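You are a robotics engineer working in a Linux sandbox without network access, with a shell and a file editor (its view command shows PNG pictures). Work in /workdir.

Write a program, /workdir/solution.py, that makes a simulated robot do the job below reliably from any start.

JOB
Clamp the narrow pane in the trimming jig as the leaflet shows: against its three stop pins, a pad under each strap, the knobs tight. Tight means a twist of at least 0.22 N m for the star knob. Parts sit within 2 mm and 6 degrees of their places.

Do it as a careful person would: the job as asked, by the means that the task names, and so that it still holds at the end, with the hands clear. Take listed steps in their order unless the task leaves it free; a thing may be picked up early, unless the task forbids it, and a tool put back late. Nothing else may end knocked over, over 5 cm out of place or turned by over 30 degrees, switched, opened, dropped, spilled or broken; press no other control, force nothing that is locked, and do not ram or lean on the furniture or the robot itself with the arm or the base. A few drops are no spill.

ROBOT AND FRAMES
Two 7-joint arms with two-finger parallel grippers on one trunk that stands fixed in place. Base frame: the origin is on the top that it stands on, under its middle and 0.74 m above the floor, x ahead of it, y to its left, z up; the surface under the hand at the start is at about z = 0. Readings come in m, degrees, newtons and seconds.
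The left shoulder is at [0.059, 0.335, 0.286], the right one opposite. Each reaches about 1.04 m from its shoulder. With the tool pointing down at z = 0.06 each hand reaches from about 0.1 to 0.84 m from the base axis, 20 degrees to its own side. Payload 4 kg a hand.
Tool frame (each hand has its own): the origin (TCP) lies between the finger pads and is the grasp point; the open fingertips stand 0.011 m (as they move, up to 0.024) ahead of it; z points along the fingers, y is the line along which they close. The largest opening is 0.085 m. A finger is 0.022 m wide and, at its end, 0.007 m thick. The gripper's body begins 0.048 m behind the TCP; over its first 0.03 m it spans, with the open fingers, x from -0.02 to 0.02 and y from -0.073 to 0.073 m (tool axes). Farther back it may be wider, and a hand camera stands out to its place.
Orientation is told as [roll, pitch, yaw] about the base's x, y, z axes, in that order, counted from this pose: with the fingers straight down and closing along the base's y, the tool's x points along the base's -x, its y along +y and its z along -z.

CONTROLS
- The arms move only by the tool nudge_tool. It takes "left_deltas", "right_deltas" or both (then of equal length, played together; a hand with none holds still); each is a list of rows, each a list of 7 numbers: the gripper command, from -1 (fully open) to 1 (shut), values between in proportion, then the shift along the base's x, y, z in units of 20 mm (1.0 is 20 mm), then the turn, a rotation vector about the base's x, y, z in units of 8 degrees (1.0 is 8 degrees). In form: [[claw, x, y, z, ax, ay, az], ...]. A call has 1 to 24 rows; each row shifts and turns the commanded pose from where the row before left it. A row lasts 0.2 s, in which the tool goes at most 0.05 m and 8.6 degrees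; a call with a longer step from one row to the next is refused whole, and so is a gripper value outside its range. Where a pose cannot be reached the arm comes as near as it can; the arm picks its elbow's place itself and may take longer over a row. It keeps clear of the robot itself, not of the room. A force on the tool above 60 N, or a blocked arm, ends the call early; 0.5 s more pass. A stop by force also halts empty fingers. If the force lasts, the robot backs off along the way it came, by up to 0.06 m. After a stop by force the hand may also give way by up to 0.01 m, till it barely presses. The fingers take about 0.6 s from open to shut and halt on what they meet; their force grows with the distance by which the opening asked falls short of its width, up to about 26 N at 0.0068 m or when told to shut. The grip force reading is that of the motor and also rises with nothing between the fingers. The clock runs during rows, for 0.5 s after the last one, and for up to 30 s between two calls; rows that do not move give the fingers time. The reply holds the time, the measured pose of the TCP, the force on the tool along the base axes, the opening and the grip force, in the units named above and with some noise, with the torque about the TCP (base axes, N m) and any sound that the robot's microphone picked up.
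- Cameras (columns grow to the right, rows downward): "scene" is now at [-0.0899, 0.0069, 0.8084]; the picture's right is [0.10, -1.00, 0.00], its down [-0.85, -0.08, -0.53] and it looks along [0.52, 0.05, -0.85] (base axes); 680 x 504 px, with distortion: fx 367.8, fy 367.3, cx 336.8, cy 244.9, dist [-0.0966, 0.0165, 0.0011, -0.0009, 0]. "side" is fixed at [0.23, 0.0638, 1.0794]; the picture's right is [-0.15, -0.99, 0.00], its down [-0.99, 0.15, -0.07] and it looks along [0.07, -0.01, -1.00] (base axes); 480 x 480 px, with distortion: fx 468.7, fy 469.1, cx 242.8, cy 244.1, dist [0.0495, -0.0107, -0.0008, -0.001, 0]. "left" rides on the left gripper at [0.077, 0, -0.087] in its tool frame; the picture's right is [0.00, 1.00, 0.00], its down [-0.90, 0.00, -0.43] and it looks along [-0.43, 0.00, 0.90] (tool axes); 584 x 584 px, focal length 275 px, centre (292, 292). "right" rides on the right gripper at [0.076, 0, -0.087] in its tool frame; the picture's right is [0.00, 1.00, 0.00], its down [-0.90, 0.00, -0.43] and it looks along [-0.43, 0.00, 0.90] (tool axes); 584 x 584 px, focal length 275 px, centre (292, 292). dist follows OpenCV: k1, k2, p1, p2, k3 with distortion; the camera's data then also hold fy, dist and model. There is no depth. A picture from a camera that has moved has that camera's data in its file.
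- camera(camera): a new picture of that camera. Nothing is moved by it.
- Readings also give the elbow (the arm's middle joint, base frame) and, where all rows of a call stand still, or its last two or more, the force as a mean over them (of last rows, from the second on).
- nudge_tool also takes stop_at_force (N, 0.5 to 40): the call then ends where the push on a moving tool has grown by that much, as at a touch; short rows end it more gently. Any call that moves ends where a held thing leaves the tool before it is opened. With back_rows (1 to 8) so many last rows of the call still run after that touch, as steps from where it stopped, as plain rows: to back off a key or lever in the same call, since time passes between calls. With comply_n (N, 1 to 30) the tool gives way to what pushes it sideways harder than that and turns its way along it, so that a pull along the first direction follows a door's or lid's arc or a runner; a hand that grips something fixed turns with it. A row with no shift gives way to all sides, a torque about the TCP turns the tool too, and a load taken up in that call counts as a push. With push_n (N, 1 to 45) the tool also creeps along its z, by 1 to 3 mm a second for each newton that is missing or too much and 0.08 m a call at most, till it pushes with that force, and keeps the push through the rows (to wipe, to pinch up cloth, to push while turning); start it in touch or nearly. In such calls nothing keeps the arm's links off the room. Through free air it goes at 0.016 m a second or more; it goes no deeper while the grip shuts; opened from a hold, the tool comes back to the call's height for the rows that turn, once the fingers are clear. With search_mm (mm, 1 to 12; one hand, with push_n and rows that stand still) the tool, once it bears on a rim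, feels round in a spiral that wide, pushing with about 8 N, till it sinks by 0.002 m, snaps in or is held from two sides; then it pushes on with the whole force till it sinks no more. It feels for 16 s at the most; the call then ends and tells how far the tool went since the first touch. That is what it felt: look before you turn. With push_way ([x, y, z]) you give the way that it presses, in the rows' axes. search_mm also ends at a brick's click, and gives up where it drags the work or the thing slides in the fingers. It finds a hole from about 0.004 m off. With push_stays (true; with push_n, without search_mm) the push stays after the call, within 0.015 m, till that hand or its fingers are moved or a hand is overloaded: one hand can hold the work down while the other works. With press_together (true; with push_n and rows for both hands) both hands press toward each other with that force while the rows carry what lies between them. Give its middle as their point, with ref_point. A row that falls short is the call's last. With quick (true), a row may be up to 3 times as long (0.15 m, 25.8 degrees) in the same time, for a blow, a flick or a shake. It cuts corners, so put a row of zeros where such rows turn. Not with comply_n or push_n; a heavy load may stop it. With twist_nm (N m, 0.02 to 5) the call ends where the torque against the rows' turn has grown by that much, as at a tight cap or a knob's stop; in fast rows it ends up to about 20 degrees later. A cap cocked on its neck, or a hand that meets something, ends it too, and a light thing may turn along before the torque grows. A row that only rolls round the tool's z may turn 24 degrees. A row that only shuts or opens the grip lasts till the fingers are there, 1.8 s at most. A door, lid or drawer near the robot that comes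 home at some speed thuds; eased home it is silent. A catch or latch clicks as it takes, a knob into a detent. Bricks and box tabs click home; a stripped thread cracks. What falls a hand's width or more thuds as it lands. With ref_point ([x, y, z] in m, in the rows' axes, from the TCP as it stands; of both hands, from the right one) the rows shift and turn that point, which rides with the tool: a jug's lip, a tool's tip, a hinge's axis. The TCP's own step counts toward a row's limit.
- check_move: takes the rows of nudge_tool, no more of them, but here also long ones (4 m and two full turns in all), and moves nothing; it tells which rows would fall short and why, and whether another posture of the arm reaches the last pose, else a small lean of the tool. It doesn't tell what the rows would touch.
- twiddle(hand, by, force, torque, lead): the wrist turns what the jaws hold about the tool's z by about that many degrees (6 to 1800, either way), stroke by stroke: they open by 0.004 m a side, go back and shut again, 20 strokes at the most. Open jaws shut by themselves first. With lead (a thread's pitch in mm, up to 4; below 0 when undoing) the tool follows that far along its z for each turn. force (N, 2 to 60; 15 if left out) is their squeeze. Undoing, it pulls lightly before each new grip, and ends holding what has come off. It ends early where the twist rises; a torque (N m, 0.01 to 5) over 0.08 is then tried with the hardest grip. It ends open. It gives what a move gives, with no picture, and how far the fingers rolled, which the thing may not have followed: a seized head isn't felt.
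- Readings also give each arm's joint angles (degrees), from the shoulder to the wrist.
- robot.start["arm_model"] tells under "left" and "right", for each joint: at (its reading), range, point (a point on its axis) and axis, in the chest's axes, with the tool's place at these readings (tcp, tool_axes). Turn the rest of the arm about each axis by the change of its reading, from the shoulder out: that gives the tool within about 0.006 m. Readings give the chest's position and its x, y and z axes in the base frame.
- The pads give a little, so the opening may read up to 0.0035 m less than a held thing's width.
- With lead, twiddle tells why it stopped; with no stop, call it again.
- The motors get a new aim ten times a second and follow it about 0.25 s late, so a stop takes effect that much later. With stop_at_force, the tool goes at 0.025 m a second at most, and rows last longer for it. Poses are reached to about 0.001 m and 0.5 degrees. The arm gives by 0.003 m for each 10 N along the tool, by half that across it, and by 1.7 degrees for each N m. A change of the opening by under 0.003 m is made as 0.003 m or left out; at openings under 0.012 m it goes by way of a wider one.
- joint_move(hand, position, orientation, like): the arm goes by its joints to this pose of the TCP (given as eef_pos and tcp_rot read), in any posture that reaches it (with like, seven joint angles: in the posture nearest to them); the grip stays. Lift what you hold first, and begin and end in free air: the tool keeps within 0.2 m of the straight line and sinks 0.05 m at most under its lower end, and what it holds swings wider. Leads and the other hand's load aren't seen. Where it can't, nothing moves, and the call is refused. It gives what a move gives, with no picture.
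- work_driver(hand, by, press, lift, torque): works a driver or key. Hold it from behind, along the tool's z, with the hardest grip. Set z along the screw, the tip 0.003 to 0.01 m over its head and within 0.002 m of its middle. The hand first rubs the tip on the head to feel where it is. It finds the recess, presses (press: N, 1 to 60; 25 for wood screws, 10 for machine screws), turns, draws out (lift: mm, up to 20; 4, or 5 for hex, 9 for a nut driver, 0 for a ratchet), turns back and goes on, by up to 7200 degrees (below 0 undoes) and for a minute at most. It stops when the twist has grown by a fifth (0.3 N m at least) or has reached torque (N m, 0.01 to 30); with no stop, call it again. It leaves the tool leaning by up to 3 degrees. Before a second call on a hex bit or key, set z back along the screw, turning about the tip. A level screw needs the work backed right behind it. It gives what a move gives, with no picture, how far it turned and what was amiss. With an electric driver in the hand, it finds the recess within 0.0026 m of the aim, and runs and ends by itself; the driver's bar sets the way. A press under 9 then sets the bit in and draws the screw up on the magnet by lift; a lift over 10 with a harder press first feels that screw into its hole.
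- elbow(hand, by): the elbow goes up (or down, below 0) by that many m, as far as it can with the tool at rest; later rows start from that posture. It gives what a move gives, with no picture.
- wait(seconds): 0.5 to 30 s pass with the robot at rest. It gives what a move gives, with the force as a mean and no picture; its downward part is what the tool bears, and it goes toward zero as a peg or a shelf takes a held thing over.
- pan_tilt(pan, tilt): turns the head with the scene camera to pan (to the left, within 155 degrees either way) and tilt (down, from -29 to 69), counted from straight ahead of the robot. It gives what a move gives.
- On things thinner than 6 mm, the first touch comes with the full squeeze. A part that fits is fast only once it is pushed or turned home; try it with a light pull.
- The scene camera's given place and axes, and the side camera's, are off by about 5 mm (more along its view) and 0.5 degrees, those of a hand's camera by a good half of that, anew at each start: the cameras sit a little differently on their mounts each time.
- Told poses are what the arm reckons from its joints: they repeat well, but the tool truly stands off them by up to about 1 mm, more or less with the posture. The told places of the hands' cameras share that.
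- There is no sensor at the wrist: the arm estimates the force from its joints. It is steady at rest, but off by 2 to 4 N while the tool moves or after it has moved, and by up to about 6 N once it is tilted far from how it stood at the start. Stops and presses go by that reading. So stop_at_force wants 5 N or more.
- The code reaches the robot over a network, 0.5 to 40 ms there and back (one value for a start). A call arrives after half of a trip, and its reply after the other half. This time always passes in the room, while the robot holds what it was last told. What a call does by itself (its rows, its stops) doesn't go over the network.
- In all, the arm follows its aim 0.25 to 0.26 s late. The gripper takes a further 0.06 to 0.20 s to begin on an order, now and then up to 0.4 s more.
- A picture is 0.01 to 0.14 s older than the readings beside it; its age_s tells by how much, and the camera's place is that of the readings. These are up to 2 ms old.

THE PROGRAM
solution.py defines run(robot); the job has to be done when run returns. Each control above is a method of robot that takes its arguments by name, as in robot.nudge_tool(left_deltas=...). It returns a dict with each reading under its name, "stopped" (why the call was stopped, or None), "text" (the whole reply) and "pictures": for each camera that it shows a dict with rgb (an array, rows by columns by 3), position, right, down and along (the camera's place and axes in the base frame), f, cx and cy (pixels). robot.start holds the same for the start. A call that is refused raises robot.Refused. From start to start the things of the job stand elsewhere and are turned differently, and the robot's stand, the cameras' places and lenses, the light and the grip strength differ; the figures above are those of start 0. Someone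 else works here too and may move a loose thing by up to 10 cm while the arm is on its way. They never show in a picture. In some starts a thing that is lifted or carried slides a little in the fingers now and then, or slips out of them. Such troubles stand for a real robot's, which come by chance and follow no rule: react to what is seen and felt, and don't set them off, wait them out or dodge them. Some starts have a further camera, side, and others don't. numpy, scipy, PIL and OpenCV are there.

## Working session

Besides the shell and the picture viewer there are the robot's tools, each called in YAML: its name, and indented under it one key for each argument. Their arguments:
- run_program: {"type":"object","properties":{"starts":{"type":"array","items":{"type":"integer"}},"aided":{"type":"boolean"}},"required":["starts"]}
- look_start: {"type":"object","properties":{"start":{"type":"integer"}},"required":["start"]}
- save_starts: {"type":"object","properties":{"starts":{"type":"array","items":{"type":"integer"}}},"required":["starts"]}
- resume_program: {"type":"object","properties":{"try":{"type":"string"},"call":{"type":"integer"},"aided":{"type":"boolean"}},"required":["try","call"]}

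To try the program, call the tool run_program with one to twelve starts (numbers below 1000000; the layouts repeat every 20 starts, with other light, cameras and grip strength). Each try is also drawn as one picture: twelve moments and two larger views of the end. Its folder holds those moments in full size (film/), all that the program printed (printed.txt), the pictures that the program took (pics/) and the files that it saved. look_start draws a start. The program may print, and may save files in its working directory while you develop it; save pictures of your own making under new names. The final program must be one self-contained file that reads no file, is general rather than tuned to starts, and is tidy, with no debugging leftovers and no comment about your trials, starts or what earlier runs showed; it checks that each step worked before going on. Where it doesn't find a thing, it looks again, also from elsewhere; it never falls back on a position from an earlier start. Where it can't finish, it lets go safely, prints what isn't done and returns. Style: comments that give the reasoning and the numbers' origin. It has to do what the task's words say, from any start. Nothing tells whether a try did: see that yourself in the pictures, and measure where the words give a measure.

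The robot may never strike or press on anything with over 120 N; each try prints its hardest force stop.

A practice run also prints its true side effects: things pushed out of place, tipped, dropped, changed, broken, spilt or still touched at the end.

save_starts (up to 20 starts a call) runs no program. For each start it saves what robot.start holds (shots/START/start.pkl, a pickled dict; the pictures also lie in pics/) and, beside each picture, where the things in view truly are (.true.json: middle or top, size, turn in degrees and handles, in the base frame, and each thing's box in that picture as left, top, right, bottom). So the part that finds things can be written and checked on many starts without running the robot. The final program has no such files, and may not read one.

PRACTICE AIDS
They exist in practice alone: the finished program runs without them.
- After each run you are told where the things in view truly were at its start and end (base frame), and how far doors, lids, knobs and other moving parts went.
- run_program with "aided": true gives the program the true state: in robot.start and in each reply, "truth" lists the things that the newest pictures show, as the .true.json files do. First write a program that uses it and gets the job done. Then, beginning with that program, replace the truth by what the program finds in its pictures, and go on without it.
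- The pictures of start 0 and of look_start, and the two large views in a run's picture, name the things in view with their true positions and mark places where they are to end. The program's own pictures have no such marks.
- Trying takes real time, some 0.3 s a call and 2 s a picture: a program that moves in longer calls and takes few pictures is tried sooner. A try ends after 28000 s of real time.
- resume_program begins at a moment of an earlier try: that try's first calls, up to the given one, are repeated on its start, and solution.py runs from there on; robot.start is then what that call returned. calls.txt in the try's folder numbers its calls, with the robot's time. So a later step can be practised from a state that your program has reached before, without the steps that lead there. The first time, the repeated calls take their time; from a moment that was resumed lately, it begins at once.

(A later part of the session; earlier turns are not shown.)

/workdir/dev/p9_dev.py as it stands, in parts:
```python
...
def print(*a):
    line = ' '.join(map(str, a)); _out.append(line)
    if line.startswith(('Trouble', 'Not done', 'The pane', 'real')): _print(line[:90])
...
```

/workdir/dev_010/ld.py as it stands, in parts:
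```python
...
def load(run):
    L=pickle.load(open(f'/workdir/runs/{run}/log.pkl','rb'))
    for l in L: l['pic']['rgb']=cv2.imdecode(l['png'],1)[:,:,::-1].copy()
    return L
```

```bash
cd /workdir; cat dev/p7_plan.py dev/p9_dev.py dev/stress.py dev/replay.py dev/t_fall.py dev/t_show.py dev/ed.py
```

```text
# ----------------------------------------------------------------------------
# Choosing a hand and a grip.
# ----------------------------------------------------------------------------
HOVER = 80.0     # a part is first looked at from this far over the grip
OVER_JIG = 86.0  # a load passes over the jig this high: 12 mm over a tightened knob
# About the line along which the jaws close; above 0 the camera is on the upper side.  A lean
# reaches near the shoulder, far out or under the leaflet, and lets a fallen part be turned up.
LEANS = (0, 15, -15, 30, -30, 45, 60)

# A hand at a tool pose: its posture a little higher up, and by how much its jaws may be
# wider than the part.  With drag, it doesn't grip the part but pulls it that way.
Stance = collections.namedtuple("Stance", "cost hand tool width spare joints drag", defaults=[None])


def grips_on(thing):
    """The tool poses that grip a thing as it lies, with their widths and costs."""
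    for grip in thing.kind.grips:
        axis, point = thing.T[:3, :3] @ grip.axis, apply(thing.T, grip.point)
        if abs(axis[2]) < 0.2:
            for turn, lean in itertools.product((-90, 90), LEANS):
                T = flat(0, 0, 0, heading(axis) + turn) @ DOWN @ pose(turn=(0, lean, 0))
                # A leaning finger holds with its lower corner, 11 mm from its middle.
                corner, hold = apply(T, [(-x * np.clip(lean / full, -1, 1), 0, tip_reach(grip.width))
                                         for x, full in ((11, 1), (8, 30))])
                T[:3, 3] = *(point - hold)[:2], max(point[2] - grip.bite, thing.ground[2, 3] + 2) - corner[2]
                yield T, grip.width, grip.cost


def lean_cost(tool):
    """Upright is surest; with the camera on the low side it sees less and comes near the bench."""
    lean, camera_low = lean_of(tool), tool[2, 0] < 0
    return lean / 10 * (1 + camera_low / 2) if lean < (52 if camera_low else 65) and abs(tool[2, 1]) < 0.25 else np.inf


def cheapest(options):
    return min(filter(None, options), key=lambda option: option[0], default=None)


class Planner:
    """Plans how a thing gets to a seat (with none, out of the way), for the bench as it stands now."""

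    def __init__(self, ways, thing, seat):
        self.ways, self.bench, self.thing, self.seat = ways, ways.bench, thing, seat
        self.others = self.bench.standing(thing)
        self.known = {}

    def stance(self, hand, tool, width, rise):
        """How a hand can come down by rise to a pose, or None."""
        key = hand.side, width, (tool.round(2) + 0.0).tobytes()
            self.known[key] = self._stance(hand, tool, width, rise) if lean_cost(tool) < np.inf else None

    def _stance(self, hand, tool, width, rise):
        joints, cost = self.ways.posture(hand, raised(tool, rise), tool)
        if cost > 8:
            return None
        # The sizes of the hand's body are less sure than those of the fingers.
        body = [solid.moved(tool) for solid in [PALM] + WRIST]
        near = [solid for solid in self.others if (solid.low[:2] < tool[:2, 3] + 260).all() and (solid.high[:2] > tool[:2, 3] - 260).all()]
        room = min(clearance(body, near, 14), *(solid.low[2] for solid in body)) - 8
        margin, spare = max((min(room, spare / 2, clearance([solid.moved(tool) for solid in finger_solids(round(width + spare))], near, 6)), spare)
                            for spare in (12, 8, 5))
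        if margin < 1.4:  # fingers are set down within 1 mm
            return None
        return Stance(cost + lean_cost(tool) + (6 - margin) / 2, hand, tool, width, spare, joints)

    def seating(self, hand, grasp, width):
        """The stances in which a hand with this grasp puts the part into its seat."""
        goals = [self.bench.jig @ self.seat.pose @ flat(0, 0, self.seat.drop, turn) for turn in self.seat.turns] if self.seat else []
        return filter(None, (self.stance(hand, goal @ inv(grasp), width, OVER_JIG - goal[2, 3]) for goal in goals))

    def spots(self):
        """Free places on the bench from which a hand can take the part to its seat, first those
        that both hands reach with ease."""
        kind, hands = self.thing.kind, self.bench.hands
        places = corners(np.arange(200.0, 580, 20), self.bench.jig[1, 3] + np.arange(-440.0, 441, 20), (5,))
        # Room for the part, and beside it for fingers that come at it from any side.
        solids = self.others + TRUNK + [hand.arm.column for hand in hands]
        free = np.min([solid.gap(places) for solid in solids], 0) - norm(kind.rests[0].half)
        reach = np.array([np.linalg.norm((places - hand.arm.shoulder)[:, :2], axis=1) for hand in hands])
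        cost = np.maximum(np.abs(reach - 470) - 120, 0).sum(0) + 4 * np.maximum(60 - free, 0)
        cost += np.linalg.norm(places - self.thing.middle, axis=1) / 10
        cost[free < 20] = np.inf
        spots = []
        while cost.min() < np.inf and len(spots) < 5:
            spot = places[cost.argmin(), :2]
            cost[np.linalg.norm(places[:, :2] - spot, axis=1) < 80] = np.inf
            there = Thing(kind, kind.rests[0], flat(*spot) @ kind.rests[0].T, 1.0, 0.0)
            if not self.seat or self.best_grip(there, self.seating, 0):
                spots.append(spot)
        return spots

    def setting_down(self, hand, grasp, width, attitudes):
        """The stances in which a hand with this grasp puts the part on the best free place that serves."""
        poses = []
        for attitude in attitudes:
            T = pose(turn=attitude)
            points = np.vstack([solid.points for solid in self.thing.kind.shape.placed(T)])
            poses.append(flat(*-points.mean(0)[:2], -points[:, 2].min()) @ T @ inv(grasp))
        poses = [T for T in poses if lean_cost(T) < np.inf]
        for spot in self.spots if poses else ():
            tools = (flat(*spot, 0, yaw) @ T for T in poses for yaw in range(0, 360, 45))
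            stances = list(filter(None, (self.stance(hand, tool, width, CARRY + 4) for tool in tools)))
            if stances:
                return stances
        return []

    def onward(self):
        """Where the part may go, in the order of preference: into its seat; else upright onto the
        bench, to be gripped afresh there; else halfway to upright."""
        return [self.seating] + [functools.partial(self.setting_down, attitudes=attitudes)
                                 for attitudes in ([(0, 0, 0)], self.thing.kind.halfway)]

    def best_grip(self, thing, onward, most=90):
        """The best stance, of those that lean no more than most, for a thing that is to go on in one way."""
        best, least = None, np.inf
        for tool, width, extra in sorted(grips_on(thing), key=lambda grip: grip[2] + lean_cost(grip[0])):
            for hand in self.bench.hands if extra + lean_cost(tool) < least and lean_of(tool) < most + 1 else ():
                stance = self.stance(hand, tool, width, HOVER)
                if stance:
                    cost = stance.cost + extra + self.ways.effort(hand, stance.joints) - 4 * is_over(hand, tool)
                    then = cost < least and cheapest(onward(hand, inv(tool) @ thing.T, width))
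                    if then and cost + then.cost < least:
                        best, least = stance, cost + then.cost
        return best

    def pick(self):
        """The best stance for gripping the thing so that it can go on, or None."""
        return next(filter(None, (self.best_grip(self.thing, onward) for onward in self.onward())), None)

    def drag(self):
        """For a thing that lies too close to others for the fingers: the best stance for pressing
        the shut fingertips on it and pulling it 30 mm into the open, or None."""
        solids, floor = self.thing.solids, self.thing.ground[2, 3]
        walls = [solid for solid in self.others + TRUNK if solid.high[2] > floor + 2]
        top = np.r_[self.thing.middle[:2], max(solid.high[2] for solid in solids) + tip_reach(0)]
        gap, options = clearance(solids, walls, 25), []
        for way in ring(30, 0, count=16):
            gaps = [clearance([solid.moved(pose(share * way)) for solid in solids], walls, 25) for share in (0.2, 0.6, 1)]
            if min(gaps) > min(gap, 2) and gaps[-1] > gap + 3:
                for hand, yaw in itertools.product(self.bench.hands, range(0, 360, 30)):
                    tool = flat(*top, yaw) @ DOWN
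                    start = self.stance(hand, tool, 0, HOVER)
                    if start and self.stance(hand, pose(way) @ tool, 0, HOVER):
                        cost = start.cost + self.ways.effort(hand, start.joints) - 4 * is_over(hand, tool) - gaps[-1] / 2
                        options.append(start._replace(cost=cost, drag=way))
        return cheapest(options)

    def put(self, hand):
        """The best stance for putting a hand's load down, and whether that is in the seat."""
        for onward in self.onward():
            stance = cheapest(stance._replace(cost=stance.cost + self.ways.effort(hand, stance.joints))
                              for stance in onward(hand, hand.grasp, hand.width))
            if stance:
                return stance, onward == self.seating
        raise Trouble(f"the {hand.side} hand has nowhere to put the {self.thing.kind.name}")


def is_over(hand, tool):
    """Whether a hand hovers so near a grip that it can go on by small steps."""
    return norm((raised(tool, HOVER) - hand.tool)[:3, 3]) < 25 and norm(turn_of(tool @ inv(hand.tool))) < 14


# ---- development only ----
import pickle, time
_run = run
_print = print
_out = []
def print(*a):
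    line = ' '.join(map(str, a)); _out.append(line)
    if line.startswith(('Trouble', 'Not done', 'The pane', 'real')): _print(line[:90])
class Recorder:
    def __init__(s, robot):
        s.r, s.start, s.Refused, s.log, s.last, s.n = robot, robot.start, robot.Refused, [], dict(robot.start), 0
    def __getattr__(s, name):
        def call(**kw):
            s.n += 1
            r = getattr(s.r, name)(**kw)
            s.last.update(r)
            if name == 'camera' and 'truth' in r: s.last['truth_of'] = r['truth']
            if name == 'camera':
                s.log.append(dict(n=s.n, cam=kw['camera'], read={k: v for k, v in s.last.items() if k not in ('pictures', 'text', 'arm_model')}))
                print('      [pic %d call %d]' % (len(s.log) - 1, s.n))
            return r
        return call
def run(robot):
    np.set_printoptions(suppress=True, linewidth=200)
    rec = Recorder(robot); t0 = time.time(); c0 = time.process_time()
    try: _run(rec)
    finally:
        pickle.dump(dict(log=rec.log, arm_model=robot.start.get('arm_model')), open('log.pkl', 'wb'))
        open('dev.txt', 'w').write('\n'.join(_out) + '\n')
        print('real %.0f cpu %.0f' % (time.time() - t0, time.process_time() - c0))

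# ---- stress: drop loads on purpose (practice only) ----
_go = Ways.go
_drops = collections.Counter()
_rng = None
STRESS = dict(p=0.55, most=1, data=True)
def go(self, hand, target, joints):
    global _rng
    b = self.bench
    if _rng is None: _rng = np.random.default_rng(int(abs(b.robot.start['left_eef_pos'][0] * 1e4 + b.robot.start['right_eef_pos'][1] * 1e6)))
    start = hand.tool
    _go(self, hand, target, joints)
    if hand.load and b.on_jig(target[:3, 3]) and norm((start - target)[:2, 3]) > 60:
        key = hand.load.kind.name, sum(s.thing is not None for s in b.seats)
        _drops[key] += 1
        if _drops[key] <= STRESS['most'] and _rng.random() < STRESS['p']:
            way = unit((target - start)[:3, 3] * (1, 1, 0))
            back = -way * _rng.uniform(20, 150) + np.r_[_rng.normal(0, 12, 2), 0]
            try: hand.glide(pose(back - 30 * way) @ hand.aim @ flat(0, 0, 0, _rng.uniform(-25, 25)))
            except Trouble: return _go(self, hand, target, joints)
            name = hand.load.kind.name
            print('DROP', name, hand.tool[:3, 3].round())
            claw = 1 - 2 * (hand.width + 14) / OPEN
            v = _rng.uniform(0.5, 1.2)
            rows = [[1.0, *map(float, way * v), 0, 0, 0]] + [[float(claw), *map(float, way * v), 0, 0, 0]] * 3
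            hand.load = None
            hand.call('nudge_tool', **{hand.side + '_deltas': rows})
            hand.call('wait', seconds=1.0); hand.aim = hand.tool; hand.asked = hand.opening
            raise Trouble(f'DROPPED {name}')
Ways.go = go
import pickle, json, glob, cv2, numpy as np, sys, os
exec(''.join(open(f).read() for f in sorted(glob.glob('/workdir/dev/p[1-8]_*.py'))))
exec(open('/workdir/dev/zoom.py').read())
np.set_printoptions(precision=2,suppress=True,linewidth=200)
def load(run):
    d=glob.glob(f'/workdir/runs/{run}*')[0]
    L=pickle.load(open(d+'/log.pkl','rb'))
    fs=[f for f in sorted(glob.glob(d+'/pics/*.png'),key=lambda f:int(os.path.basename(f).split('_')[0])) if not os.path.basename(f).startswith('000_')]
    for l,f in zip(L['log'],fs): l['file']=f
    return L
def picture(l):
    p=json.load(open(l['file'][:-4]+'.json')); p['rgb']=cv2.imread(l['file'])[:,:,::-1].copy(); return p
class Fake:
    class Refused(Exception): pass
    def __init__(s,L):
        s.L=L; s.start=dict(L['log'][0]['read'],arm_model=L['arm_model']); s.i=0
    def camera(s,camera): 
        l=s.L['log'][s.i]; return dict(pictures={camera:picture(l)})
def at(bench,i):
    bench.robot.i=i; l=bench.robot.L['log'][i]; bench.readings.update(l['read'])
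    h={h.side:h for h in bench.hands}.get(l['cam'])
    return bench.look(h)
def draw(v,items,gain=1.5,sc=3,half=110,centre=None,lab=''):
    """items: (shape,T[,others])"""
    c=v.project(items[0][1][:3,3]) if centre is None else np.array(centre)
    x0,y0=int(c[0]-half),int(c[1]-half)
    big=cv2.copyMakeBorder(v.rgb,400,400,400,400,0)
    i=cv2.resize(big[y0+400:y0+400+2*half,x0+400:x0+400+2*half],None,fx=sc,fy=sc,interpolation=cv2.INTER_CUBIC)
    i=np.ascontiguousarray(np.clip(255*(np.maximum(i,0)*gain/255)**0.8,0,255).astype('u1')[:,:,::-1])
    for it in items:
        t=Trace(v,*it).match(1)
        for p,tr,o in zip(t.uv,t.trust,t.offset):
            q=(p-(x0,y0)+0.5)*sc-0.5; g=tr*np.exp(-0.5*(o/0.8)**2)
            cv2.circle(i,(int(round(q[0])),int(round(q[1]))),1,(0,int(255*g),int(255*(1-g))),-1)
    cv2.putText(i,lab,(3,14),0,0.5,(0,255,255))
    return i
def setup(run):
    import re
    L=load(run); job=Job(Fake(L)); b=job.bench
    txt=open(glob.glob(f'/workdir/runs/{run}*')[0]+'/printed.txt').read()
    d=glob.glob(f'/workdir/runs/{run}*')[0]; new=os.path.exists(d+'/dev.txt')
    if new: txt=open(d+'/dev.txt').read()
    for h in b.hands:
        m=re.search(r'cal %s \[(.*?)\] \S+ \[(.*?)\]'%h.side,txt)
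        if m:
            x=np.array(m.group(1).split(),float); h.mount=(np.eye(4) if new else pose((76.3,0,-86.7),(-20,-20,88.33)))@pose(x[:3],x[3:6]); b.jig=flat(*np.array(m.group(2).split(),float))
    return L,job,b
import sys,re,time; exec(open('/workdir/dev/replay.py').read())
NAMES={'stop pin':PIN,'narrow framed pane':PANE,'plywood pad':PAD,'short clamp strap':STRAP,'star knob':KNOB,'pin block':BLOCK}
CENTRE={PIN:(0,0,17),PANE:(0,0,5.1),PAD:(0,0,6),STRAP:(-6.5,0,6),KNOB:(0,0,11),BLOCK:(0,0,10)}
def state(b,l):
    """seats from the truth; returns the loose truths"""
    loose=[]
    for s in b.seats: s.thing=None
    for t in l['read']['truth_of']:
        if t['name']=='leaflet':
            T=flat(*(1000*np.array(t['centre'][:2])),0,t['yaw']+90); b.leaflet=T@flat(-96.5,0)
        if t['name'] not in NAMES: continue
        k=NAMES[t['name']]; c=1000*np.array(t['centre'])
        for s in b.seats:
            T=b.jig@s.pose
            if s.kind is k and t['tilt']<3 and norm((apply(T,CENTRE[k])-c)*(1,1,0.3 if k is KNOB else 1))<5.5:
                s.thing=Thing(k,k.rests[0],pose((c-apply(T,CENTRE[k]))*(1,1,k is KNOB))@T,1,0); s.good=True; break
        else: loose.append((k,c,t))
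    return loose
if __name__=='__main__':
    ims=[]; _p=print
    for d in sorted(glob.glob('/workdir/runs/%s*'%sys.argv[1])):
        txt=open(d+'/dev.txt').read()
        if 'DROPPED' not in txt: continue
        L,job,b=setup(os.path.basename(d))
        for m in re.finditer(r'Trouble: DROPPED (.*?)\.\n.*?\[pic (\d+)',txt,re.S):
            if len(sys.argv)>2 and m[1] not in sys.argv[2:]: continue
            kind=[k for k in KINDS if k.name==m[1]][0]
            for i in (int(m[2]),int(m[2])+1):
                l=L['log'][i]
                loose=[x for x in state(b,l) if x[0] is kind]
                if not loose: continue
                k,c,t=min(loose,key=lambda x:norm(x[1]-b.jig[:3,3]))
                b.things=[]; v=at(b,i); t0=time.time(); print=lambda *a:None
                b.notice(v,kind); print=_p
                th=min(b.loose(kind),key=lambda th:norm(apply(th.T,CENTRE[k])-c),default=None)
                false=[(x.kind.name,x.middle.round(),round(x.quality,2),round(x.score,2)) for x in b.things if not any(kk is x.kind and norm(apply(x.T,CENTRE[kk])-cc)<15 for kk,cc,_ in state(b,l)) and norm(x.middle-b.jig[:3,3])<200]
                s='%s %d %s true %s tilt %d'%(d[-4:],i,kind.name,c,t['tilt'])
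                if th and norm(apply(th.T,CENTRE[k])-c)<40:
                    print(s,'| err',(apply(th.T,CENTRE[k])-c).round(1),'tilt %.0f'%angle_between(th.T[:3,2],EZ),th.rest.name,'ASKEW'*th.askew,'%.2f/%.2f'%(th.score,th.quality),'%.1fs'%(time.time()-t0),false or '')
                    ims.append(draw(v,[(kind.shape,th.T)],centre=v.project(c),half=110,sc=1.5,lab='%s %d'%(d[-4:],i)))
                else:
                    print(s,'| NOT FOUND','%.1fs'%(time.time()-t0),false or ''); ims.append(draw(v,[],centre=np.clip(v.project(c),0,583),half=110,sc=1.5,lab='%s %d none'%(d[-4:],i)))
    cv2.imwrite('/workdir/pics/m.png',grid(ims,6))
import sys; exec(open('/workdir/dev/replay.py').read())
def show(run, idx, out='/workdir/pics/m.png', cols=3, size=584, gain=1.3):
    L=load(run); ims=[]
    for i in idx:
        im=cv2.imread(L['log'][i]['file']); im=np.clip(255*(im*gain/255.)**0.8,0,255).astype('u1')
        s=size/max(im.shape[:2]); im=cv2.resize(im,None,fx=s,fy=s); im=cv2.copyMakeBorder(im,0,size-im.shape[0],0,size-im.shape[1],0)
        cv2.putText(im,'%s %d %s'%(run,i,L['log'][i]['cam']),(3,14),0,0.5,(0,255,255)); ims.append(im)
    while len(ims)%cols: ims.append(0*ims[0])
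    cv2.imwrite(out,np.vstack([np.hstack(ims[k:k+cols]) for k in range(0,len(ims),cols)]))
if __name__=='__main__':
    show(sys.argv[1],[int(a) for a in sys.argv[2:]])
def sub(f,a,b):
    f='/workdir/dev/'+f; s=open(f).read(); assert s.count(a)==1,(f,a,s.count(a)); open(f,'w').write(s.replace(a,b))
def between(f,a,b,new):
    """replace from the start of a up to the start of b"""
    f='/workdir/dev/'+f; s=open(f).read(); assert s.count(a)==1,(f,a,s.count(a)); i=s.index(a); j=s.index(b,i) if b else len(s)
    open(f,'w').write(s[:i]+new+s[j:])
```

```bash
cd /workdir; cat dev/p8_job.py
```

```text
# ----------------------------------------------------------------------------
# The job.
# ----------------------------------------------------------------------------
TIGHT = 0.22  # N m, as the job asks
TWIST = 0.4   # N m: room for the wrist's error of about 0.1; the fingers slip on a knob near there


class Job:
    def __init__(self, robot):
        self.robot, self.bench = robot, Bench(robot)
        self.ways = Ways(self.bench)
        self.upset = False  # whether a step broke off, so that a hand may be anywhere

    # ---- Finding things ----
    def get_ready(self):
        bench = self.bench
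        for hand in bench.hands:
            hand.rise(hand.berth[2] - 15)
        for hand in sorted(bench.hands, key=lambda hand: norm(hand.tool[:3, 3] - hand.berth)):
            self.ways.park(hand)
        for pan in (0, -20, 20):
            if bench.jig is None:
                view = bench.overview(pan)
                bench.jig = find_jig(view)
        if bench.jig is None:
            raise Trouble("the jig isn't to be seen")
        bench.leaflet = find_leaflet(view)
        bench.clutter = find_clutter(view, bench.standing())
        for hand in bench.hands[::-1]:
            if hand.mount is None:
                seen = bench.jig
                self.calibrate(hand)
                view.frame = flat(*(bench.jig - seen)[:2, 3]) @ view.frame
        bench.leaflet = find_leaflet(view)
        bench.notice(view)

    def calibrate(self, hand):
        """A hand's camera sits some 3 mm and 0.3 degrees off its told place.  Seen with the wrist
        at four turns, the jig stays put only under the camera's true place."""
        bench, traces, tools = self.bench, [], []
        rolls = np.array([135, 45, -45, -135]) * np.sign(hand.roll or 1)
        self.ways.go(*self.ways.overhead([hand], apply(bench.jig, (0, 0, 135)), roll=rolls[0]))
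        for roll in rolls:
            hand.glide(hand.aim @ flat(0, 0, 0, roll - hand.roll))
            view = bench.look(hand)
            T, _ = best_move(view, JIG, bench.jig, plane_moves(bench.jig, (20, 1.5), (20, 1.5), (2, 0.7)))
            T, quality = fit([view], JIG, T, (5, 5, 5, 1, 1, 1), reaches=(5, 3, 2, 1.2, 1))
            print("      cal view", T[:3, 3].round(1), round(quality, 2), hand.joints)  # dev
            if quality > 0.5:
                traces.append(Trace(view, JIG, T).match(1))
                tools.append(hand.tool)
                bench.jig = flat(*T[:2, 3], PLATE, heading(T[:, 0]))
        if len(traces) < 3:
            raise Trouble(f"the {hand.side} camera didn't see the jig well enough")

        def poses(x):
            return inv(tools[0]) @ traces[0].view.frame @ pose(x[:3], x[3:6]), bench.jig @ flat(x[6], x[7], 0, x[8])

        def misfit(x):
            mount, jig = poses(x)
            return np.concatenate([trace.misfit(inv(tool @ mount) @ jig) for tool, trace in zip(tools, traces)])

        x, weight = np.zeros(9), np.concatenate([trace.weight * trace.trust for trace in traces])
        for scale in (20, 3, 0.5, 0.5):
            x = robust_step(misfit, weight, x, (4, 4, 4, 0.5, 0.5, 0.5, 9, 9, 3), scale)
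        print("   cal", hand.side, np.r_[poses(x)[0][:3, 3], turn_of(poses(x)[0])].round(3), np.median(np.abs(misfit(x))).round(2), np.r_[poses(x)[1][:3, 3], heading(poses(x)[1][:, 0])].round(3))  # dev
        if np.median(np.abs(misfit(x))) > 0.6:
            raise Trouble(f"the {hand.side} camera's views of the jig don't agree")
        hand.mount, bench.jig = poses(x)

    def look_round(self, hand):
        """Open the hand, which frees its camera's view, and take in what lies under it."""
        if hand.asked < OPEN:
            hand.grip(OPEN)
        else:
            hand.glide(hand.aim)
        view = self.bench.look(hand)
        self.bench.notice(view)
        return view

    def search(self, kind):
        """Look for a missing part: over the jig, from the head, then from the hands all over the bench."""
        bench = self.bench
        x, y = bench.jig[:2, 3]
        places = [(x, y + dy, 250) for dy in (250, -250, 500, -500)] + [(180, y + dy, 250) for dy in (150, -150)]
        for where in [(x, y, 200), 0, 30, -30, *places]:
            if np.ndim(where):
                try:
                    hand, T, joints = self.ways.overhead(bench.hands, where)
                except Trouble:
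                    continue
                self.ways.go(hand, T, joints)
                self.look_round(hand)
            else:
                for hand in bench.hands:
                    self.ways.park(hand)
                bench.notice(bench.overview(where))
            if bench.loose(kind):
                return
        raise Trouble(f"no loose {kind.name} is to be seen")

    def inspect(self, seats):
        """Measure parts in the jig from several sides, till each has been seen to sit right.
        One that never does counts as loose again, or as lost if it wasn't found at all."""
        bench, doubtful, found = self.bench, set(seats), {}
        middle = np.mean([seat.pose[:2, 3] for seat in seats], 0)
        for yaws in ((0, 30, -30), (180, 150, 210), (90, 60, 120), (270, 240, 300)):
            hand, T, joints = self.ways.overhead(bench.hands, apply(bench.jig, (*middle, 125)), yaws)
            self.ways.go(hand, T, joints)
            hand.grip(OPEN)
            view = bench.look(hand)
            for seat, there in bench.judge(view).items():
                found[seat] = there or found.get(seat, False)
                if seat.good:
                    doubtful.discard(seat)
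            if not doubtful:
                return
        for seat in doubtful & set(found):
            seat.misplaced = True
            if not found[seat]:
                bench.remove(seat.thing)
        bench.notice(view)

    # ---- Handling ----
    def fetch(self, things, seat):
        """Take one of some things to a seat (with none, out of the way), or a step nearer to that."""
        thing, stance, view = self.approach(things, seat)
        if stance.drag is None:
            self.pick(thing, stance, view)
            self.put(stance.hand, seat)
        else:
            self.drag(stance)

    def approach(self, things, seat):
        """Bring a hand over one of some things, and plan anew from what it sees there, till the plan stands."""
        bench, hand, view = self.bench, None, None
        for _ in range(6):
            thing, stance = self.choose(things, seat)
            if stance.hand is hand and is_over(hand, stance.tool):
                return thing, stance, view
            hand = stance.hand
            print("   pick", thing.kind.name, thing.rest.name, thing.middle.round(), hand.side, "lean %.0f cost %.1f spare %d" % (lean_of(stance.tool), stance.cost, stance.spare), stance.drag)  # dev
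            self.ways.go(hand, raised(stance.tool, HOVER), stance.joints)
            view = self.look_round(hand)
            if thing not in bench.seated():
                things = sorted(bench.loose(thing.kind), key=lambda other: norm(other.middle - thing.middle))
        raise Trouble(f"the {thing.kind.name} doesn't stay where it was seen")

    def drag(self, stance):
        """The rubber of the fingertips holds better on a part than the part does on the bench."""
        hand = stance.hand
        hand.grip(0)
        hand.glide(raised(stance.tool, 6), stop_at_force=10)
        hand.move(raised(stance.tool, -2), step=4, stop_at_force=TOUCH)
        hand.shift(stance.drag, step=3, push_n=7, stop_at_force=20)
        hand.rise(110)
        self.look_round(hand)

    def pick(self, thing, stance, high):
        """Take up a thing that the hand has just seen in the view high."""
        bench, hand, kind, grasp = self.bench, stance.hand, thing.kind, inv(stance.tool) @ thing.T
        hand.grip(stance.width + stance.spare)
        hand.glide(raised(stance.tool, 25), stop_at_force=10)
        # A second picture from just above it gives its height too, and shows that it is still there.
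        T, quality = fit([high, bench.look(hand)], kind.shape, thing.T, (5, 5, 0.5, 0, 0, 5 * bool(thing.rest.period)),
                         others=bench.standing(thing))
        print("      two views", (T - thing.T)[:3, 3].round(2), round(quality, 2), T[:3, 3].round(1), round(heading(T[:, 0]), 1))  # dev
        if quality < 0.5:
            raise Trouble(f"the {kind.name} is no longer where it was")
        thing.T = T
        hand.glide(T @ inv(grasp), stop_at_force=TOUCH + 2)
        hand.settle(T @ inv(grasp), (0, 0, tip_reach(stance.width)), 0.6)
        hand.grip(0)
        hand.glide(hand.aim)
        print("      gripped", hand.opening, hand.reading("wrist_force"))  # dev
        if abs(hand.opening - stance.width) > 4:
            raise Trouble(f"the {hand.side} hand missed the {kind.name}")
        bench.remove(thing)
        hand.load, hand.grasp, hand.width = thing, inv(hand.tool) @ thing.T, hand.opening
        hand.rise(OVER_JIG if bench.on_jig(thing.middle, 30) else CARRY + 4)
        self.check_load(hand)

    def choose(self, things, seat):
        """The first of some things that a hand can get at, and how."""
        if not things:
            raise Trouble("the part is no longer where it was")
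        for plan, thing in itertools.product((Planner.pick, Planner.drag), things):
            stance = plan(Planner(self.ways, thing, seat))
            if stance:
                return thing, stance
        raise Trouble(f"no hand can get at the {things[0].kind.name}")

    def check_load(self, hand):
        """See how the load sits in the fingers.  Returns the picture, and whether it has slid.
        One picture hardly tells a shift along its line of sight, so the load is taken to have
        stayed, or else to have sunk straight down, unless another pose fits plainly better."""
        shape = hand.load.kind.shape

        def measure(view, grasp, across=0, down=0, turn=0):
            tips = flat(*apply(hand.tool, (0, 0, tip_reach(hand.width) - 5)), heading(hand.tool[:, 1]) - 90)
            moves = plane_moves(tips @ pose(turn=(90, 0, 0)), (across, 0.8), (down, 0.8), (turn, 2))
            T, _ = best_move(view, shape, hand.tool @ grasp, moves, blur=1.0)
            T, quality = fit([view], shape, T, (across / 4, 0.5, 1.5, 0, turn / 4, 0.5), tips, reaches=(2, 1.2, 1))
            print("      load", across, down, turn, (inv(tips) @ T @ inv(hand.tool @ hand.grasp) @ tips)[:3, 3].round(2), turn_of(inv(tips) @ T @ inv(hand.tool @ hand.grasp) @ tips).round(1), round(quality, 2))  # dev
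            return quality, inv(hand.tool) @ T

        view = self.bench.look(hand)
        options = [measure(view, hand.grasp, *leeway) for leeway in ((0, 0, 0), (0, 15, 0), (10, 15, 24))]
        qualities, grasps = np.array([quality for quality, _ in options]), [grasp for _, grasp in options]
        doubts = np.array([0, 0.08, 0.16])
        if (qualities - doubts).argmax():
            # What lies behind the load may feign its edges, but not from two places.
            hand.glide(raised(hand.aim, 15))
            view = self.bench.look(hand)
            qualities = (qualities + [measure(view, grasp)[0] for grasp in grasps]) / 2
        best = (qualities - doubts).argmax()
        if best: print("      SLID", best)  # dev
        if qualities[best] < 0.4:
            raise Trouble(f"the {hand.load.kind.name} isn't seen well in the hand")
        hand.grasp = grasps[best]
        return view, best > 0

    def put(self, hand, seat):
        """Put the load into a seat if there is one and the grip suits it, else onto the bench."""
        bench, thing = self.bench, hand.load
        for _ in range(3):
            stance, seated = Planner(self.ways, thing, seat).put(hand)
            print("   put", thing.kind.name, "in " + seat.name if seated else "on the bench", stance.tool[:3, 3].round(), "lean %.0f cost %.1f spare %d" % (lean_of(stance.tool), stance.cost, stance.spare))  # dev
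            goal = stance.tool @ hand.grasp
            self.ways.go(hand, raised(stance.tool, OVER_JIG - goal[2, 3] if seated else CARRY + 4), stance.joints)
            hand.glide(hand.aim)
            if not seated or not self.check_load(hand)[1]:
                break
        if seated:
            goal = raised(goal, -seat.drop)
            self.insert(hand, seat, inv(bench.jig) @ goal)
        else:
            # It may have slid down in the fingers; the touch ends the way in any case.
            hand.glide(raised(stance.tool, 15), stop_at_force=10)
            hand.move(raised(stance.tool, -1), step=4, stop_at_force=TOUCH)
        hand.load = None
        hand.grip(hand.width + min(stance.spare, 8))
        hand.rise(110)
        if seated:
            hand.grip(OPEN)
            seat.thing, seat.misplaced = Thing(thing.kind, thing.kind.rests[0], goal, 1.0, 0.0), False
            seat.puts += 1
            bench.judge(bench.look(hand))
        else:
            self.look_round(hand)

    def insert(self, hand, seat, goal):
        """Lower the load to a pose (jig's frame), all but the last bit, which it drops."""
        bench = self.bench
        # The pane comes down clear of the pins and is then slid against them.
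        aside = np.array([2.5, -2.5, 0]) * (seat.kind is PANE)
        goal = pose(aside) @ goal
        hand.glide(raised(bench.jig @ goal @ inv(hand.grasp), seat.entry + 8), stop_at_force=10)
        jig = bench.refit_jig(self.check_load(hand)[0])
        target = jig @ goal @ inv(hand.grasp)
        hand.glide(raised(target, seat.entry + 2.5), stop_at_force=TOUCH + 2)
        hand.settle(raised(target, seat.entry + 2.5), hand.grasp[:3, 3])

        def lower():
            stopped = hand.shift((0, 0, target[2, 3] + seat.drop - hand.tool[2, 3]), step=4, stop_at_force=TOUCH + 1)
            print("      lowered", (apply(hand.tool, hand.grasp[:3, 3]) - apply(target, hand.grasp[:3, 3])).round(2), hand.reading("wrist_force"), stopped)  # dev
            return hand.tool[2, 3] - target[2, 3]

        height = lower()
        if seat.kind in (PIN, STRAP, KNOB) and height > seat.entry - 2.5:
            # It stands on the rim of its hole, or on the end of its stud.
            hand.move(hand.aim, still=2, push_n=10, search_mm=3, push_way=[0, 0, -1])
            print("      searched", (apply(hand.tool, hand.grasp[:3, 3]) - apply(target, hand.grasp[:3, 3])).round(2), hand.reading("wrist_force"))  # dev
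            height = hand.tool[2, 3] - target[2, 3]
            if height > seat.drop + 2:
                height = lower()
        # Half way in is enough for a pin or a knob: it slides on when the fingers let it go.
        if height > (seat.entry * 0.55 if seat.kind in (PIN, KNOB) else 4):
            raise Trouble(f"the {seat.name} stands {height:.0f} mm too high")
        if seat.kind is PAD:
            # Nothing guides a pad, so it is set right once more where it is let go.
            hand.settle(raised(target, max(height, seat.drop)), hand.grasp[:3, 3], 0.3)
            print("      settled", (apply(hand.tool, hand.grasp[:3, 3]) - apply(target, hand.grasp[:3, 3])).round(2), hand.reading("wrist_force"))  # dev
        if seat.kind is PANE:
            # 0.7 mm more than the way aside: the pins stand 0.3 mm off, and the arm gives.
            hand.shift(jig[:3, :3] @ aside * -1.28 + 0.6 * EZ * (height > seat.drop + 0.7), step=1, stop_at_force=10)
            hand.shift((0, 0, -1.2))
            print("      against", (apply(hand.tool, hand.grasp[:3, 3]) - apply(target, hand.grasp[:3, 3])).round(2), hand.reading("wrist_force"))  # dev

    def gauge(self, hand, seat):
        """How high a knob stands on its stud, and the jig as this hand sees it."""
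        bench = self.bench
        view = bench.look(hand)
        jig = bench.refit_jig(view)
        T = jig @ seat.pose
        moves = np.array([T @ flat(0, 0, z - THREAD, turn) @ inv(T)
                          for z in np.arange(STRAP_TOP - 2, STUD_TOP, 0.5) for turn in range(0, 60, 4)])
        T, quality = fit([view], KNOB.shape, best_move(view, KNOB.shape, T, moves, blur=1.0)[0], (0.05, 0.05, 3, 0, 0, 10), reaches=(2, 1.2, 1))
        print("      gauge", (inv(jig @ seat.pose) @ T)[:2, 3].round(2), round(T[2, 3] - jig[2, 3], 2), round(quality, 2))  # dev
        if quality < 0.45:
            seat.good = False
            raise Trouble(f"the {seat.name} isn't seen on its stud")
        seat.thing.T = bench.jig @ inv(jig) @ T
        return T[2, 3] - jig[2, 3], jig

    def tighten(self, seat):
        """Run a knob down its stud till the twist holds it, and see that it then bears on the strap."""
        bench, grip, twists = self.bench, KNOB.grips[0], []
        above = grip.point[2] - grip.bite + tip_reach(grip.width)
        # The wrist's strokes run 144 degrees from here, about the middle of its range.
        hand, hover, joints = self.ways.overhead(bench.hands, apply(bench.jig @ seat.pose, (0, 0, above + 30)), roll=-72)
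        for _ in range(12):
            # The hand follows less far than the knob sinks, so it is set anew every few turns.
            self.ways.go(hand, hover, joints)
            hand.grip(grip.width + 16)
            height, jig = self.gauge(hand, seat)
            # The first stop may come 10 degrees early, so a second one is waited for.  A weak
            # grip slips sooner, and is given more strokes.
            if sum(twist >= 0.3 for twist in twists) >= 2 or sum(twist >= TIGHT for twist in twists) >= 4:
                break
            T = pose(apply(jig, (*seat.pose[:2, 3], height + above)) - hover[:3, 3]) @ hover
            hand.glide(T, stop_at_force=10)
            hand.settle(T, (0, 0, 0), 0.5)
            reply = hand.call("twiddle", hand=hand.side, by=864 if height > STRAP_TOP + 0.8 else 288, lead=PITCH, torque=TWIST)
            print("      twiddle", {k: v for k, v in reply.items() if not k.startswith(("left", "right", "chest", "head", "text", "pictures", "truth"))}, hand.joints, (hand.tool - T)[:3, 3].round(1))  # dev
            slipped = re.search(r"([\d.]+) N m", reply["stopped"] or "")
            twists.append(float(slipped[1]) if slipped else TWIST * ("torque asked" in (reply["stopped"] or "")))
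            hand.aim, hand.asked = hand.tool, hand.opening
            hand.shift((0, 0, hover[2, 3] - hand.aim[2, 3]))
        else:
            raise Trouble(f"the {seat.name} doesn't come tight")
        if height > STRAP_TOP + 2:
            raise Trouble(f"the {seat.name} jams {height - STRAP_TOP:.0f} mm over its strap")
        seat.tight = True
        hand.rise(130)

    # ---- The steps ----
    def advance(self, seat):
        """Do the next thing that a seat needs."""
        bench = self.bench
        if seat.good:
            self.tighten(seat)
        elif seat.thing and not seat.misplaced:
            self.inspect([seat])
        elif bench.covers(seat):
            self.fetch([bench.covers(seat)[0].thing], None)
        elif seat.thing:
            self.fetch([seat.thing], seat)
        else:
            if not bench.loose(seat.kind):
                self.search(seat.kind)
            self.fetch(bench.loose(seat.kind), seat)

    def recover(self):
        """After a step broke off: get clear, put down what is still held, and look at what happened."""
        for hand in self.bench.hands:
            if hand.load or not hand.is_parked:
                hand.call("wait", seconds=0.5)
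                hand.aim = hand.tool
                if not hand.load and hand.asked < hand.opening - 1:
                    hand.grip(hand.opening + 8)
                hand.rise(OVER_JIG if hand.load else 130)
                if hand.load:
                    self.put(hand, None)
                elif hand.mount is not None:
                    self.bench.judge(self.look_round(hand))

    def work(self):
        bench, ready, troubles = self.bench, False, 0
        # Twelve steps do the job when all goes well.
        for _ in range(80):
            seat = bench.next_seat()
            print("== %s t=%.0f" % (seat and seat.name, bench.readings["t"]))  # dev
            try:
                if self.upset:
                    self.recover()
                    self.upset = False
                elif not ready:
                    self.get_ready()
                    ready = True
                elif seat:
                    self.advance(seat)
                else:
                    self.inspect(bench.seats)
                    if not bench.next_seat():
                        return
            except (Trouble, self.robot.Refused) as trouble:
                print(f"Trouble: {trouble}.")
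                self.upset, troubles = True, troubles + 1
                if troubles > 20:
                    return

    def finish(self):
        """Leave the hands empty and clear, and tell how the job stands."""
        for hand in self.bench.hands:
            try:
                if hand.load:
                    hand.aim = hand.tool
                    hand.move(raised(hand.aim, -hand.aim[2, 3]), stop_at_force=TOUCH)
                    hand.load = None
                    hand.grip(hand.opening + 8)
                hand.rise(130)
                self.ways.park(hand)
            except (Trouble, self.robot.Refused) as trouble:
                print(f"Trouble: {trouble}.")
        left = [seat.name + (" (not tight)" if seat.good else "") for seat in self.bench.seats if not (seat.good and seat.tight)]
        print("Not done: " + ", ".join(left) + "." if left else "The pane is clamped.")


def run(robot):
    job = Job(robot)
    job.work()
    job.finish()
```

```bash
cd /workdir; cat dev/t_plan.py dev/t_detect.py dev/t_false.py; cat dev/base.py; ls shots/0 shots/0/pics; python3 -c "
import json;print(json.dumps(json.load(open('shots/0/pics/000_scene.true.json')))[:1500])"
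```

```text
exec(open('/workdir/dev/t_detect.py').read().split("if __name__")[0])
def world(s):
    job=Job(Shot(s)); b=job.bench; Th=truth(s); v=b.look(); J=find_jig(v)
    b.jig=flat(305 if J[0,3]<330 else 355,round(J[1,3]/50)*50,20)
    for t in Th:
        x,y,z=1000*np.array(t['centre'])
        if t['name']=='leaflet': b.leaflet=flat(x,y,0,t['yaw']+90)@flat(-96.5,0)
        k=NAME.get(t['name'])
        if k is PIN:
            if z<12: b.things.append(Thing(k,k.rests[1],flat(x,y,0,t['yaw']+90+180)@flat(7,0)@k.rests[1].T,1,100))
            else: b.things.append(Thing(k,k.rests[0],flat(x,y,z-17),1,100))
        elif k: b.things.append(Thing(k,k.rests[0],flat(x,y,0,t['yaw']+(0 if k is KNOB else 90))@flat(6.5*(k is STRAP),0),1,100))
    b.clutter=find_clutter(v,b.standing())
    def hop(h):
        def f(T,j):
            b.readings[h.side+'_eef_pos']=T[:3,3]/1000; b.readings[h.side+'_tcp_rot']=Rotation.from_matrix(T[:3,:3]@DOWN[:3,:3].T).as_euler('xyz',degrees=True); b.readings[h.side+'_joint angles']=j; h.aim=T; job.hops+=1
        return f
    job.hops=0
    for h in b.hands: h.hop=hop(h)
    for h in sorted(b.hands,key=lambda h:norm(h.tool[:3,3]-h.berth)): job.ways.park(h)
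    return job,b
def simulate(job,seat,out):
    b=job.bench
    for _ in range(4):
        thing,st=job.choose(b.loose(seat.kind),seat); h=st.hand
        job.ways.go(h,raised(st.tool,HOVER),st.joints)
        b.remove(thing); h.load,h.grasp,h.width=thing,inv(st.tool)@thing.T,st.width; b.readings[h.side+'_opening']=st.width/1000
        h.hop(raised(st.tool,59),st.joints)
        p,seated=Planner(job.ways,thing,seat).put(h); goal=p.tool@h.grasp
        job.ways.go(h,raised(p.tool,OVER_JIG-goal[2,3] if seated else 59),p.joints); h.load=None; b.readings[h.side+'_opening']=.085
        h.hop(raised(p.tool,100-min(p.tool[2,3]-15,40)),p.joints)
        out.append('%s:%s%d/%d(%.0f,%.0f)%s'%(seat.kind.name.split()[-1],h.side[0].upper(),lean_of(st.tool),lean_of(p.tool),st.cost,p.cost,'' if seated else '>STAGE%s'%goal[:2,3].round()))
        if seated:
            seat.thing=Thing(seat.kind,seat.kind.rests[0],raised(goal,-seat.drop),1,0); break
        k=seat.kind; up=goal[2,2]
        rest=k.rests[0] if up>0.4 else k.rests[1] if k is PIN else k.rests[4] if k is KNOB else k.rests[0]
        if rest is k.rests[0]: T=flat(*goal[:2,3],0,heading(goal[:,0]))
        else: T=flat(*apply(goal,(0,0,20))[:2],0,heading(goal[:,2]))@rest.T
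        b.things.append(Thing(k,rest,T,1.2,100))
    else: raise Trouble('endless staging')
    if seat.kind is KNOB:
        job.ways.go(*job.ways.overhead(b.hands,apply(b.jig@seat.pose,(0,0,67)),roll=72)); seat.thing.T=raised(seat.thing.T,-9.5)
if __name__=='__main__':
  for s in map(int,sys.argv[1:]):
    t0=time.time(); job,b=world(s); out=[]
    for h in b.hands[::-1]:
        try: job.ways.go(*job.ways.overhead([h],apply(b.jig,(0,0,135)),roll=135))
        except Trouble as e: out.append('CAL!! %s'%e)
    for seat in b.seats:
        try: simulate(job,seat,out)
        except Trouble as e:
            out.append('!!%s'%e)
            for h in b.hands: h.load=None
    print(s,b.jig[:2,3],'%.0fs'%(time.time()-t0),job.hops,' '.join(out),flush=True)
import sys,time,io,contextlib
exec(open('/workdir/dev/replay.py').read())
NAME={'stop pin':PIN,'narrow framed pane':PANE,'plywood pad':PAD,'short clamp strap':STRAP,'star knob':KNOB,'pin block':BLOCK}
def truth(s):
    T={}
    for f in glob.glob(f'/workdir/shots/{s}/pics/*.true.json'):
        for t in json.load(open(f))['things']: T[(t['name'],tuple(t['centre']))]=t
    return list(T.values())
class Shot:
    class Refused(Exception): pass
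    def __init__(s,n): s.start=pickle.load(open(f'/workdir/shots/{n}/start.pkl','rb'))
    def camera(s,camera): return s.start
def compare(b,v,Th):
    out=[]
    for kind in KINDS:
        tt=[t for t in Th if NAME.get(t['name']) is kind]
        for f in b.loose(kind):
            c=apply(f.T,(-6.5,0,0) if kind is STRAP else (0,0,17) if kind is PIN else (0,0,0))[:2]; d=[norm(c-1000*np.array(t['centre'][:2])) for t in tt]; t=tt[int(np.argmin(d))]
            dy=wrap(heading(f.T[:,0])-t['yaw']-{STRAP:90,KNOB:0}.get(kind,90),f.rest.period) if f.rest.period else 0
            out.append('%s%s(%.0f,%.0f|%.2f,%.2f)%s'%('FALSE:' if min(d)>20 else '',kind.name.split()[-1],min(d),dy,f.score,f.quality,'' if f.rest.name=='upright' else f.rest.name.upper()))
        for t in tt:
            p=1000*np.array([t['centre']])
            if v.sees(p)[0] and not any(norm(f.middle[:2]-p[0,:2])<20 for f in b.loose(kind)) and norm((p[0]-v.eye)[:2])<1.2*v.eye[2]: out.append('MISS:'+kind.name)
    return ' '.join(out)
if __name__=='__main__':
  for s in map(int,sys.argv[2:]):
    job=Job(Shot(s)); b=job.bench; Th=truth(s); v=b.look(); b.jig=find_jig(v); b.leaflet=find_leaflet(v)
    for cam in sys.argv[1].split(','):
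        t0=time.time(); b.things=[]; v=b.look({h.side:h for h in b.hands}.get(cam))
        with contextlib.redirect_stdout(io.StringIO()): b.notice(v)
        print(s,cam,'%.1fs'%(time.time()-t0),compare(b,v,Th))
exec(open('/workdir/dev/t_detect.py').read().split("if __name__")[0])
ims=[]
for s,cam in [(0,'scene'),(0,'left'),(3,'scene'),(7,'left'),(8,'right'),(12,'left'),(14,'scene'),(14,'right'),(16,'left'),(16,'right'),(13,'scene')]:
    job=Job(Shot(s)); b=job.bench; Th=truth(s); v=b.look(); b.jig=find_jig(v); b.leaflet=find_leaflet(v); b.clutter=find_clutter(v,b.standing())
    v=b.look({h.side:h for h in b.hands}.get(cam))
    with contextlib.redirect_stdout(io.StringIO()): b.notice(v)
    for f in b.loose(STRAP):
        if min(norm(f.middle[:2]-1000*np.array(t['centre'][:2])) for t in Th if t['name']=='short clamp strap')>40:
            print(s,cam,f.middle.round(),(f.middle-b.jig[:3,3]).round(),f.score,f.quality); ims.append(draw(v,[(STRAP.shape,f.T)],sc=2,half=70,lab=f'{s} {cam}'))
while len(ims)%5: ims.append(ims[0]*0)
cv2.imwrite('/tmp/f.png',np.vstack([np.hstack(ims[i:i+5]) for i in range(0,len(ims),5)]))
import numpy as np, cv2, pickle
from scipy.spatial.transform import Rotation as Rot
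R0=np.diag([-1.,1,-1])
def Rof(rpy): return Rot.from_euler('xyz',rpy,degrees=True).as_matrix()@R0
class Bot:
    def __init__(s,robot):
        s.r=robot; s.last=robot.start; s.g={'left':-1.,'right':-1.}
        s.cmd={h:(np.array(s.last[h+'_eef_pos']),Rof(s.last[h+'_tcp_rot'])) for h in s.g}
    def pose(s,h): return np.array(s.last[h+'_eef_pos']),Rof(s.last[h+'_tcp_rot'])
    def go(s,h,p,rpy=None,g=None,step=0.04,tail=0,**kw):
        p0,Ra=s.pose(h); R=Ra if rpy is None else Rof(rpy)
        if g is not None: s.g[h]=g
        d=np.array(p)-p0; rv=np.degrees(Rot.from_matrix(R@Ra.T).as_rotvec())
        n=int(max(1,np.ceil(np.linalg.norm(d)/step),np.ceil(np.linalg.norm(rv)/8)))
        rows=[[s.g[h],*(d/n/0.02),*(rv/n/8)]]*n+[[s.g[h],0,0,0,0,0,0]]*tail
        for i in range(0,len(rows),24):
            s.last=s.r.nudge_tool(**{h+'_deltas':[[float(x) for x in r] for r in rows[i:i+24]]},**kw)
            if s.last['stopped']: print('STOP',s.last['stopped']); break
        return s.last
    def show(s,h,tag=''):
        L=s.last; print(tag,'t',L['t'],L[h+'_eef_pos'],L[h+'_tcp_rot'],'F',L[h+'_wrist_force'],'T',L[h+'_torque'],'op',L[h+'_opening'],L[h+'_grip_force'],L['stopped'])
    def cam(s,c): 
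        r=s.r.camera(camera=c); return r['pictures'][c]
shots/0:
pics
start.pkl

shots/0/pics:
000_left.json
000_left.png
000_left.true.json
000_right.json
000_right.png
000_right.true.json
000_scene.json
000_scene.png
000_scene.true.json
000_side.json
000_side.png
000_side.true.json
{"time_s": 0.0, "things": [{"name": "stop pin", "centre": [0.623, 0.27, 0.017], "size": [0.018, 0.018, 0.034], "yaw": -155.0, "tilt": 0, "foot_top_z": [0.0, 0.034], "box": [268, 166, 275, 177]}, {"name": "stop pin", "centre": [0.467, 0.415, 0.017], "size": [0.018, 0.018, 0.034], "yaw": 75.0, "tilt": 0, "foot_top_z": [0.0, 0.034], "box": [204, 205, 212, 216]}, {"name": "stop pin", "centre": [0.341, 0.265, 0.017], "size": [0.018, 0.018, 0.034], "yaw": 166.0, "tilt": 0, "foot_top_z": [0.0, 0.034], "box": [248, 251, 256, 261]}, {"name": "narrow framed pane", "centre": [0.208, 0.266, 0.005], "size": [0.15, 0.054, 0.01], "yaw": -80.0, "tilt": 0, "foot_top_z": [0.0, 0.011], "box": [207, 294, 273, 322]}, {"name": "plywood pad", "centre": [0.214, 0.067, 0.006], "size": [0.04, 0.028, 0.012], "yaw": 170.0, "tilt": 0, "foot_top_z": [0.0, 0.012], "box": [317, 304, 334, 325]}, {"name": "short clamp strap", "centre": [0.424, -0.09, 0.006], "size": [0.022, 0.093, 0.012], "yaw": -36.0, "tilt": 0, "foot_top_z": [0.0, 0.012], "box": [379, 229, 413, 257]}, {"name": "plywood pad", "centre": [0.265, -0.182, 0.006], "size": [0.04, 0.028, 0.012], "yaw": 146.0, "tilt": 0, "foot_top_z": [0.0, 0.012], "box": [424, 292, 444, 314]}, {"name": "short clamp strap", "centre": [0.305, -0.061, 0.006], "size": [0.022, 0.093, 0.012], "yaw": -93.0, "tilt": 0, "foot_top_z": [0.0, 0.012], "box": [376, 265, 389, 302]}, {"name": "star knob", "centre": [0.25, -0.293, 0.011], "size": [0.034, 0.034, 0.022], "yaw": 73.0,
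```

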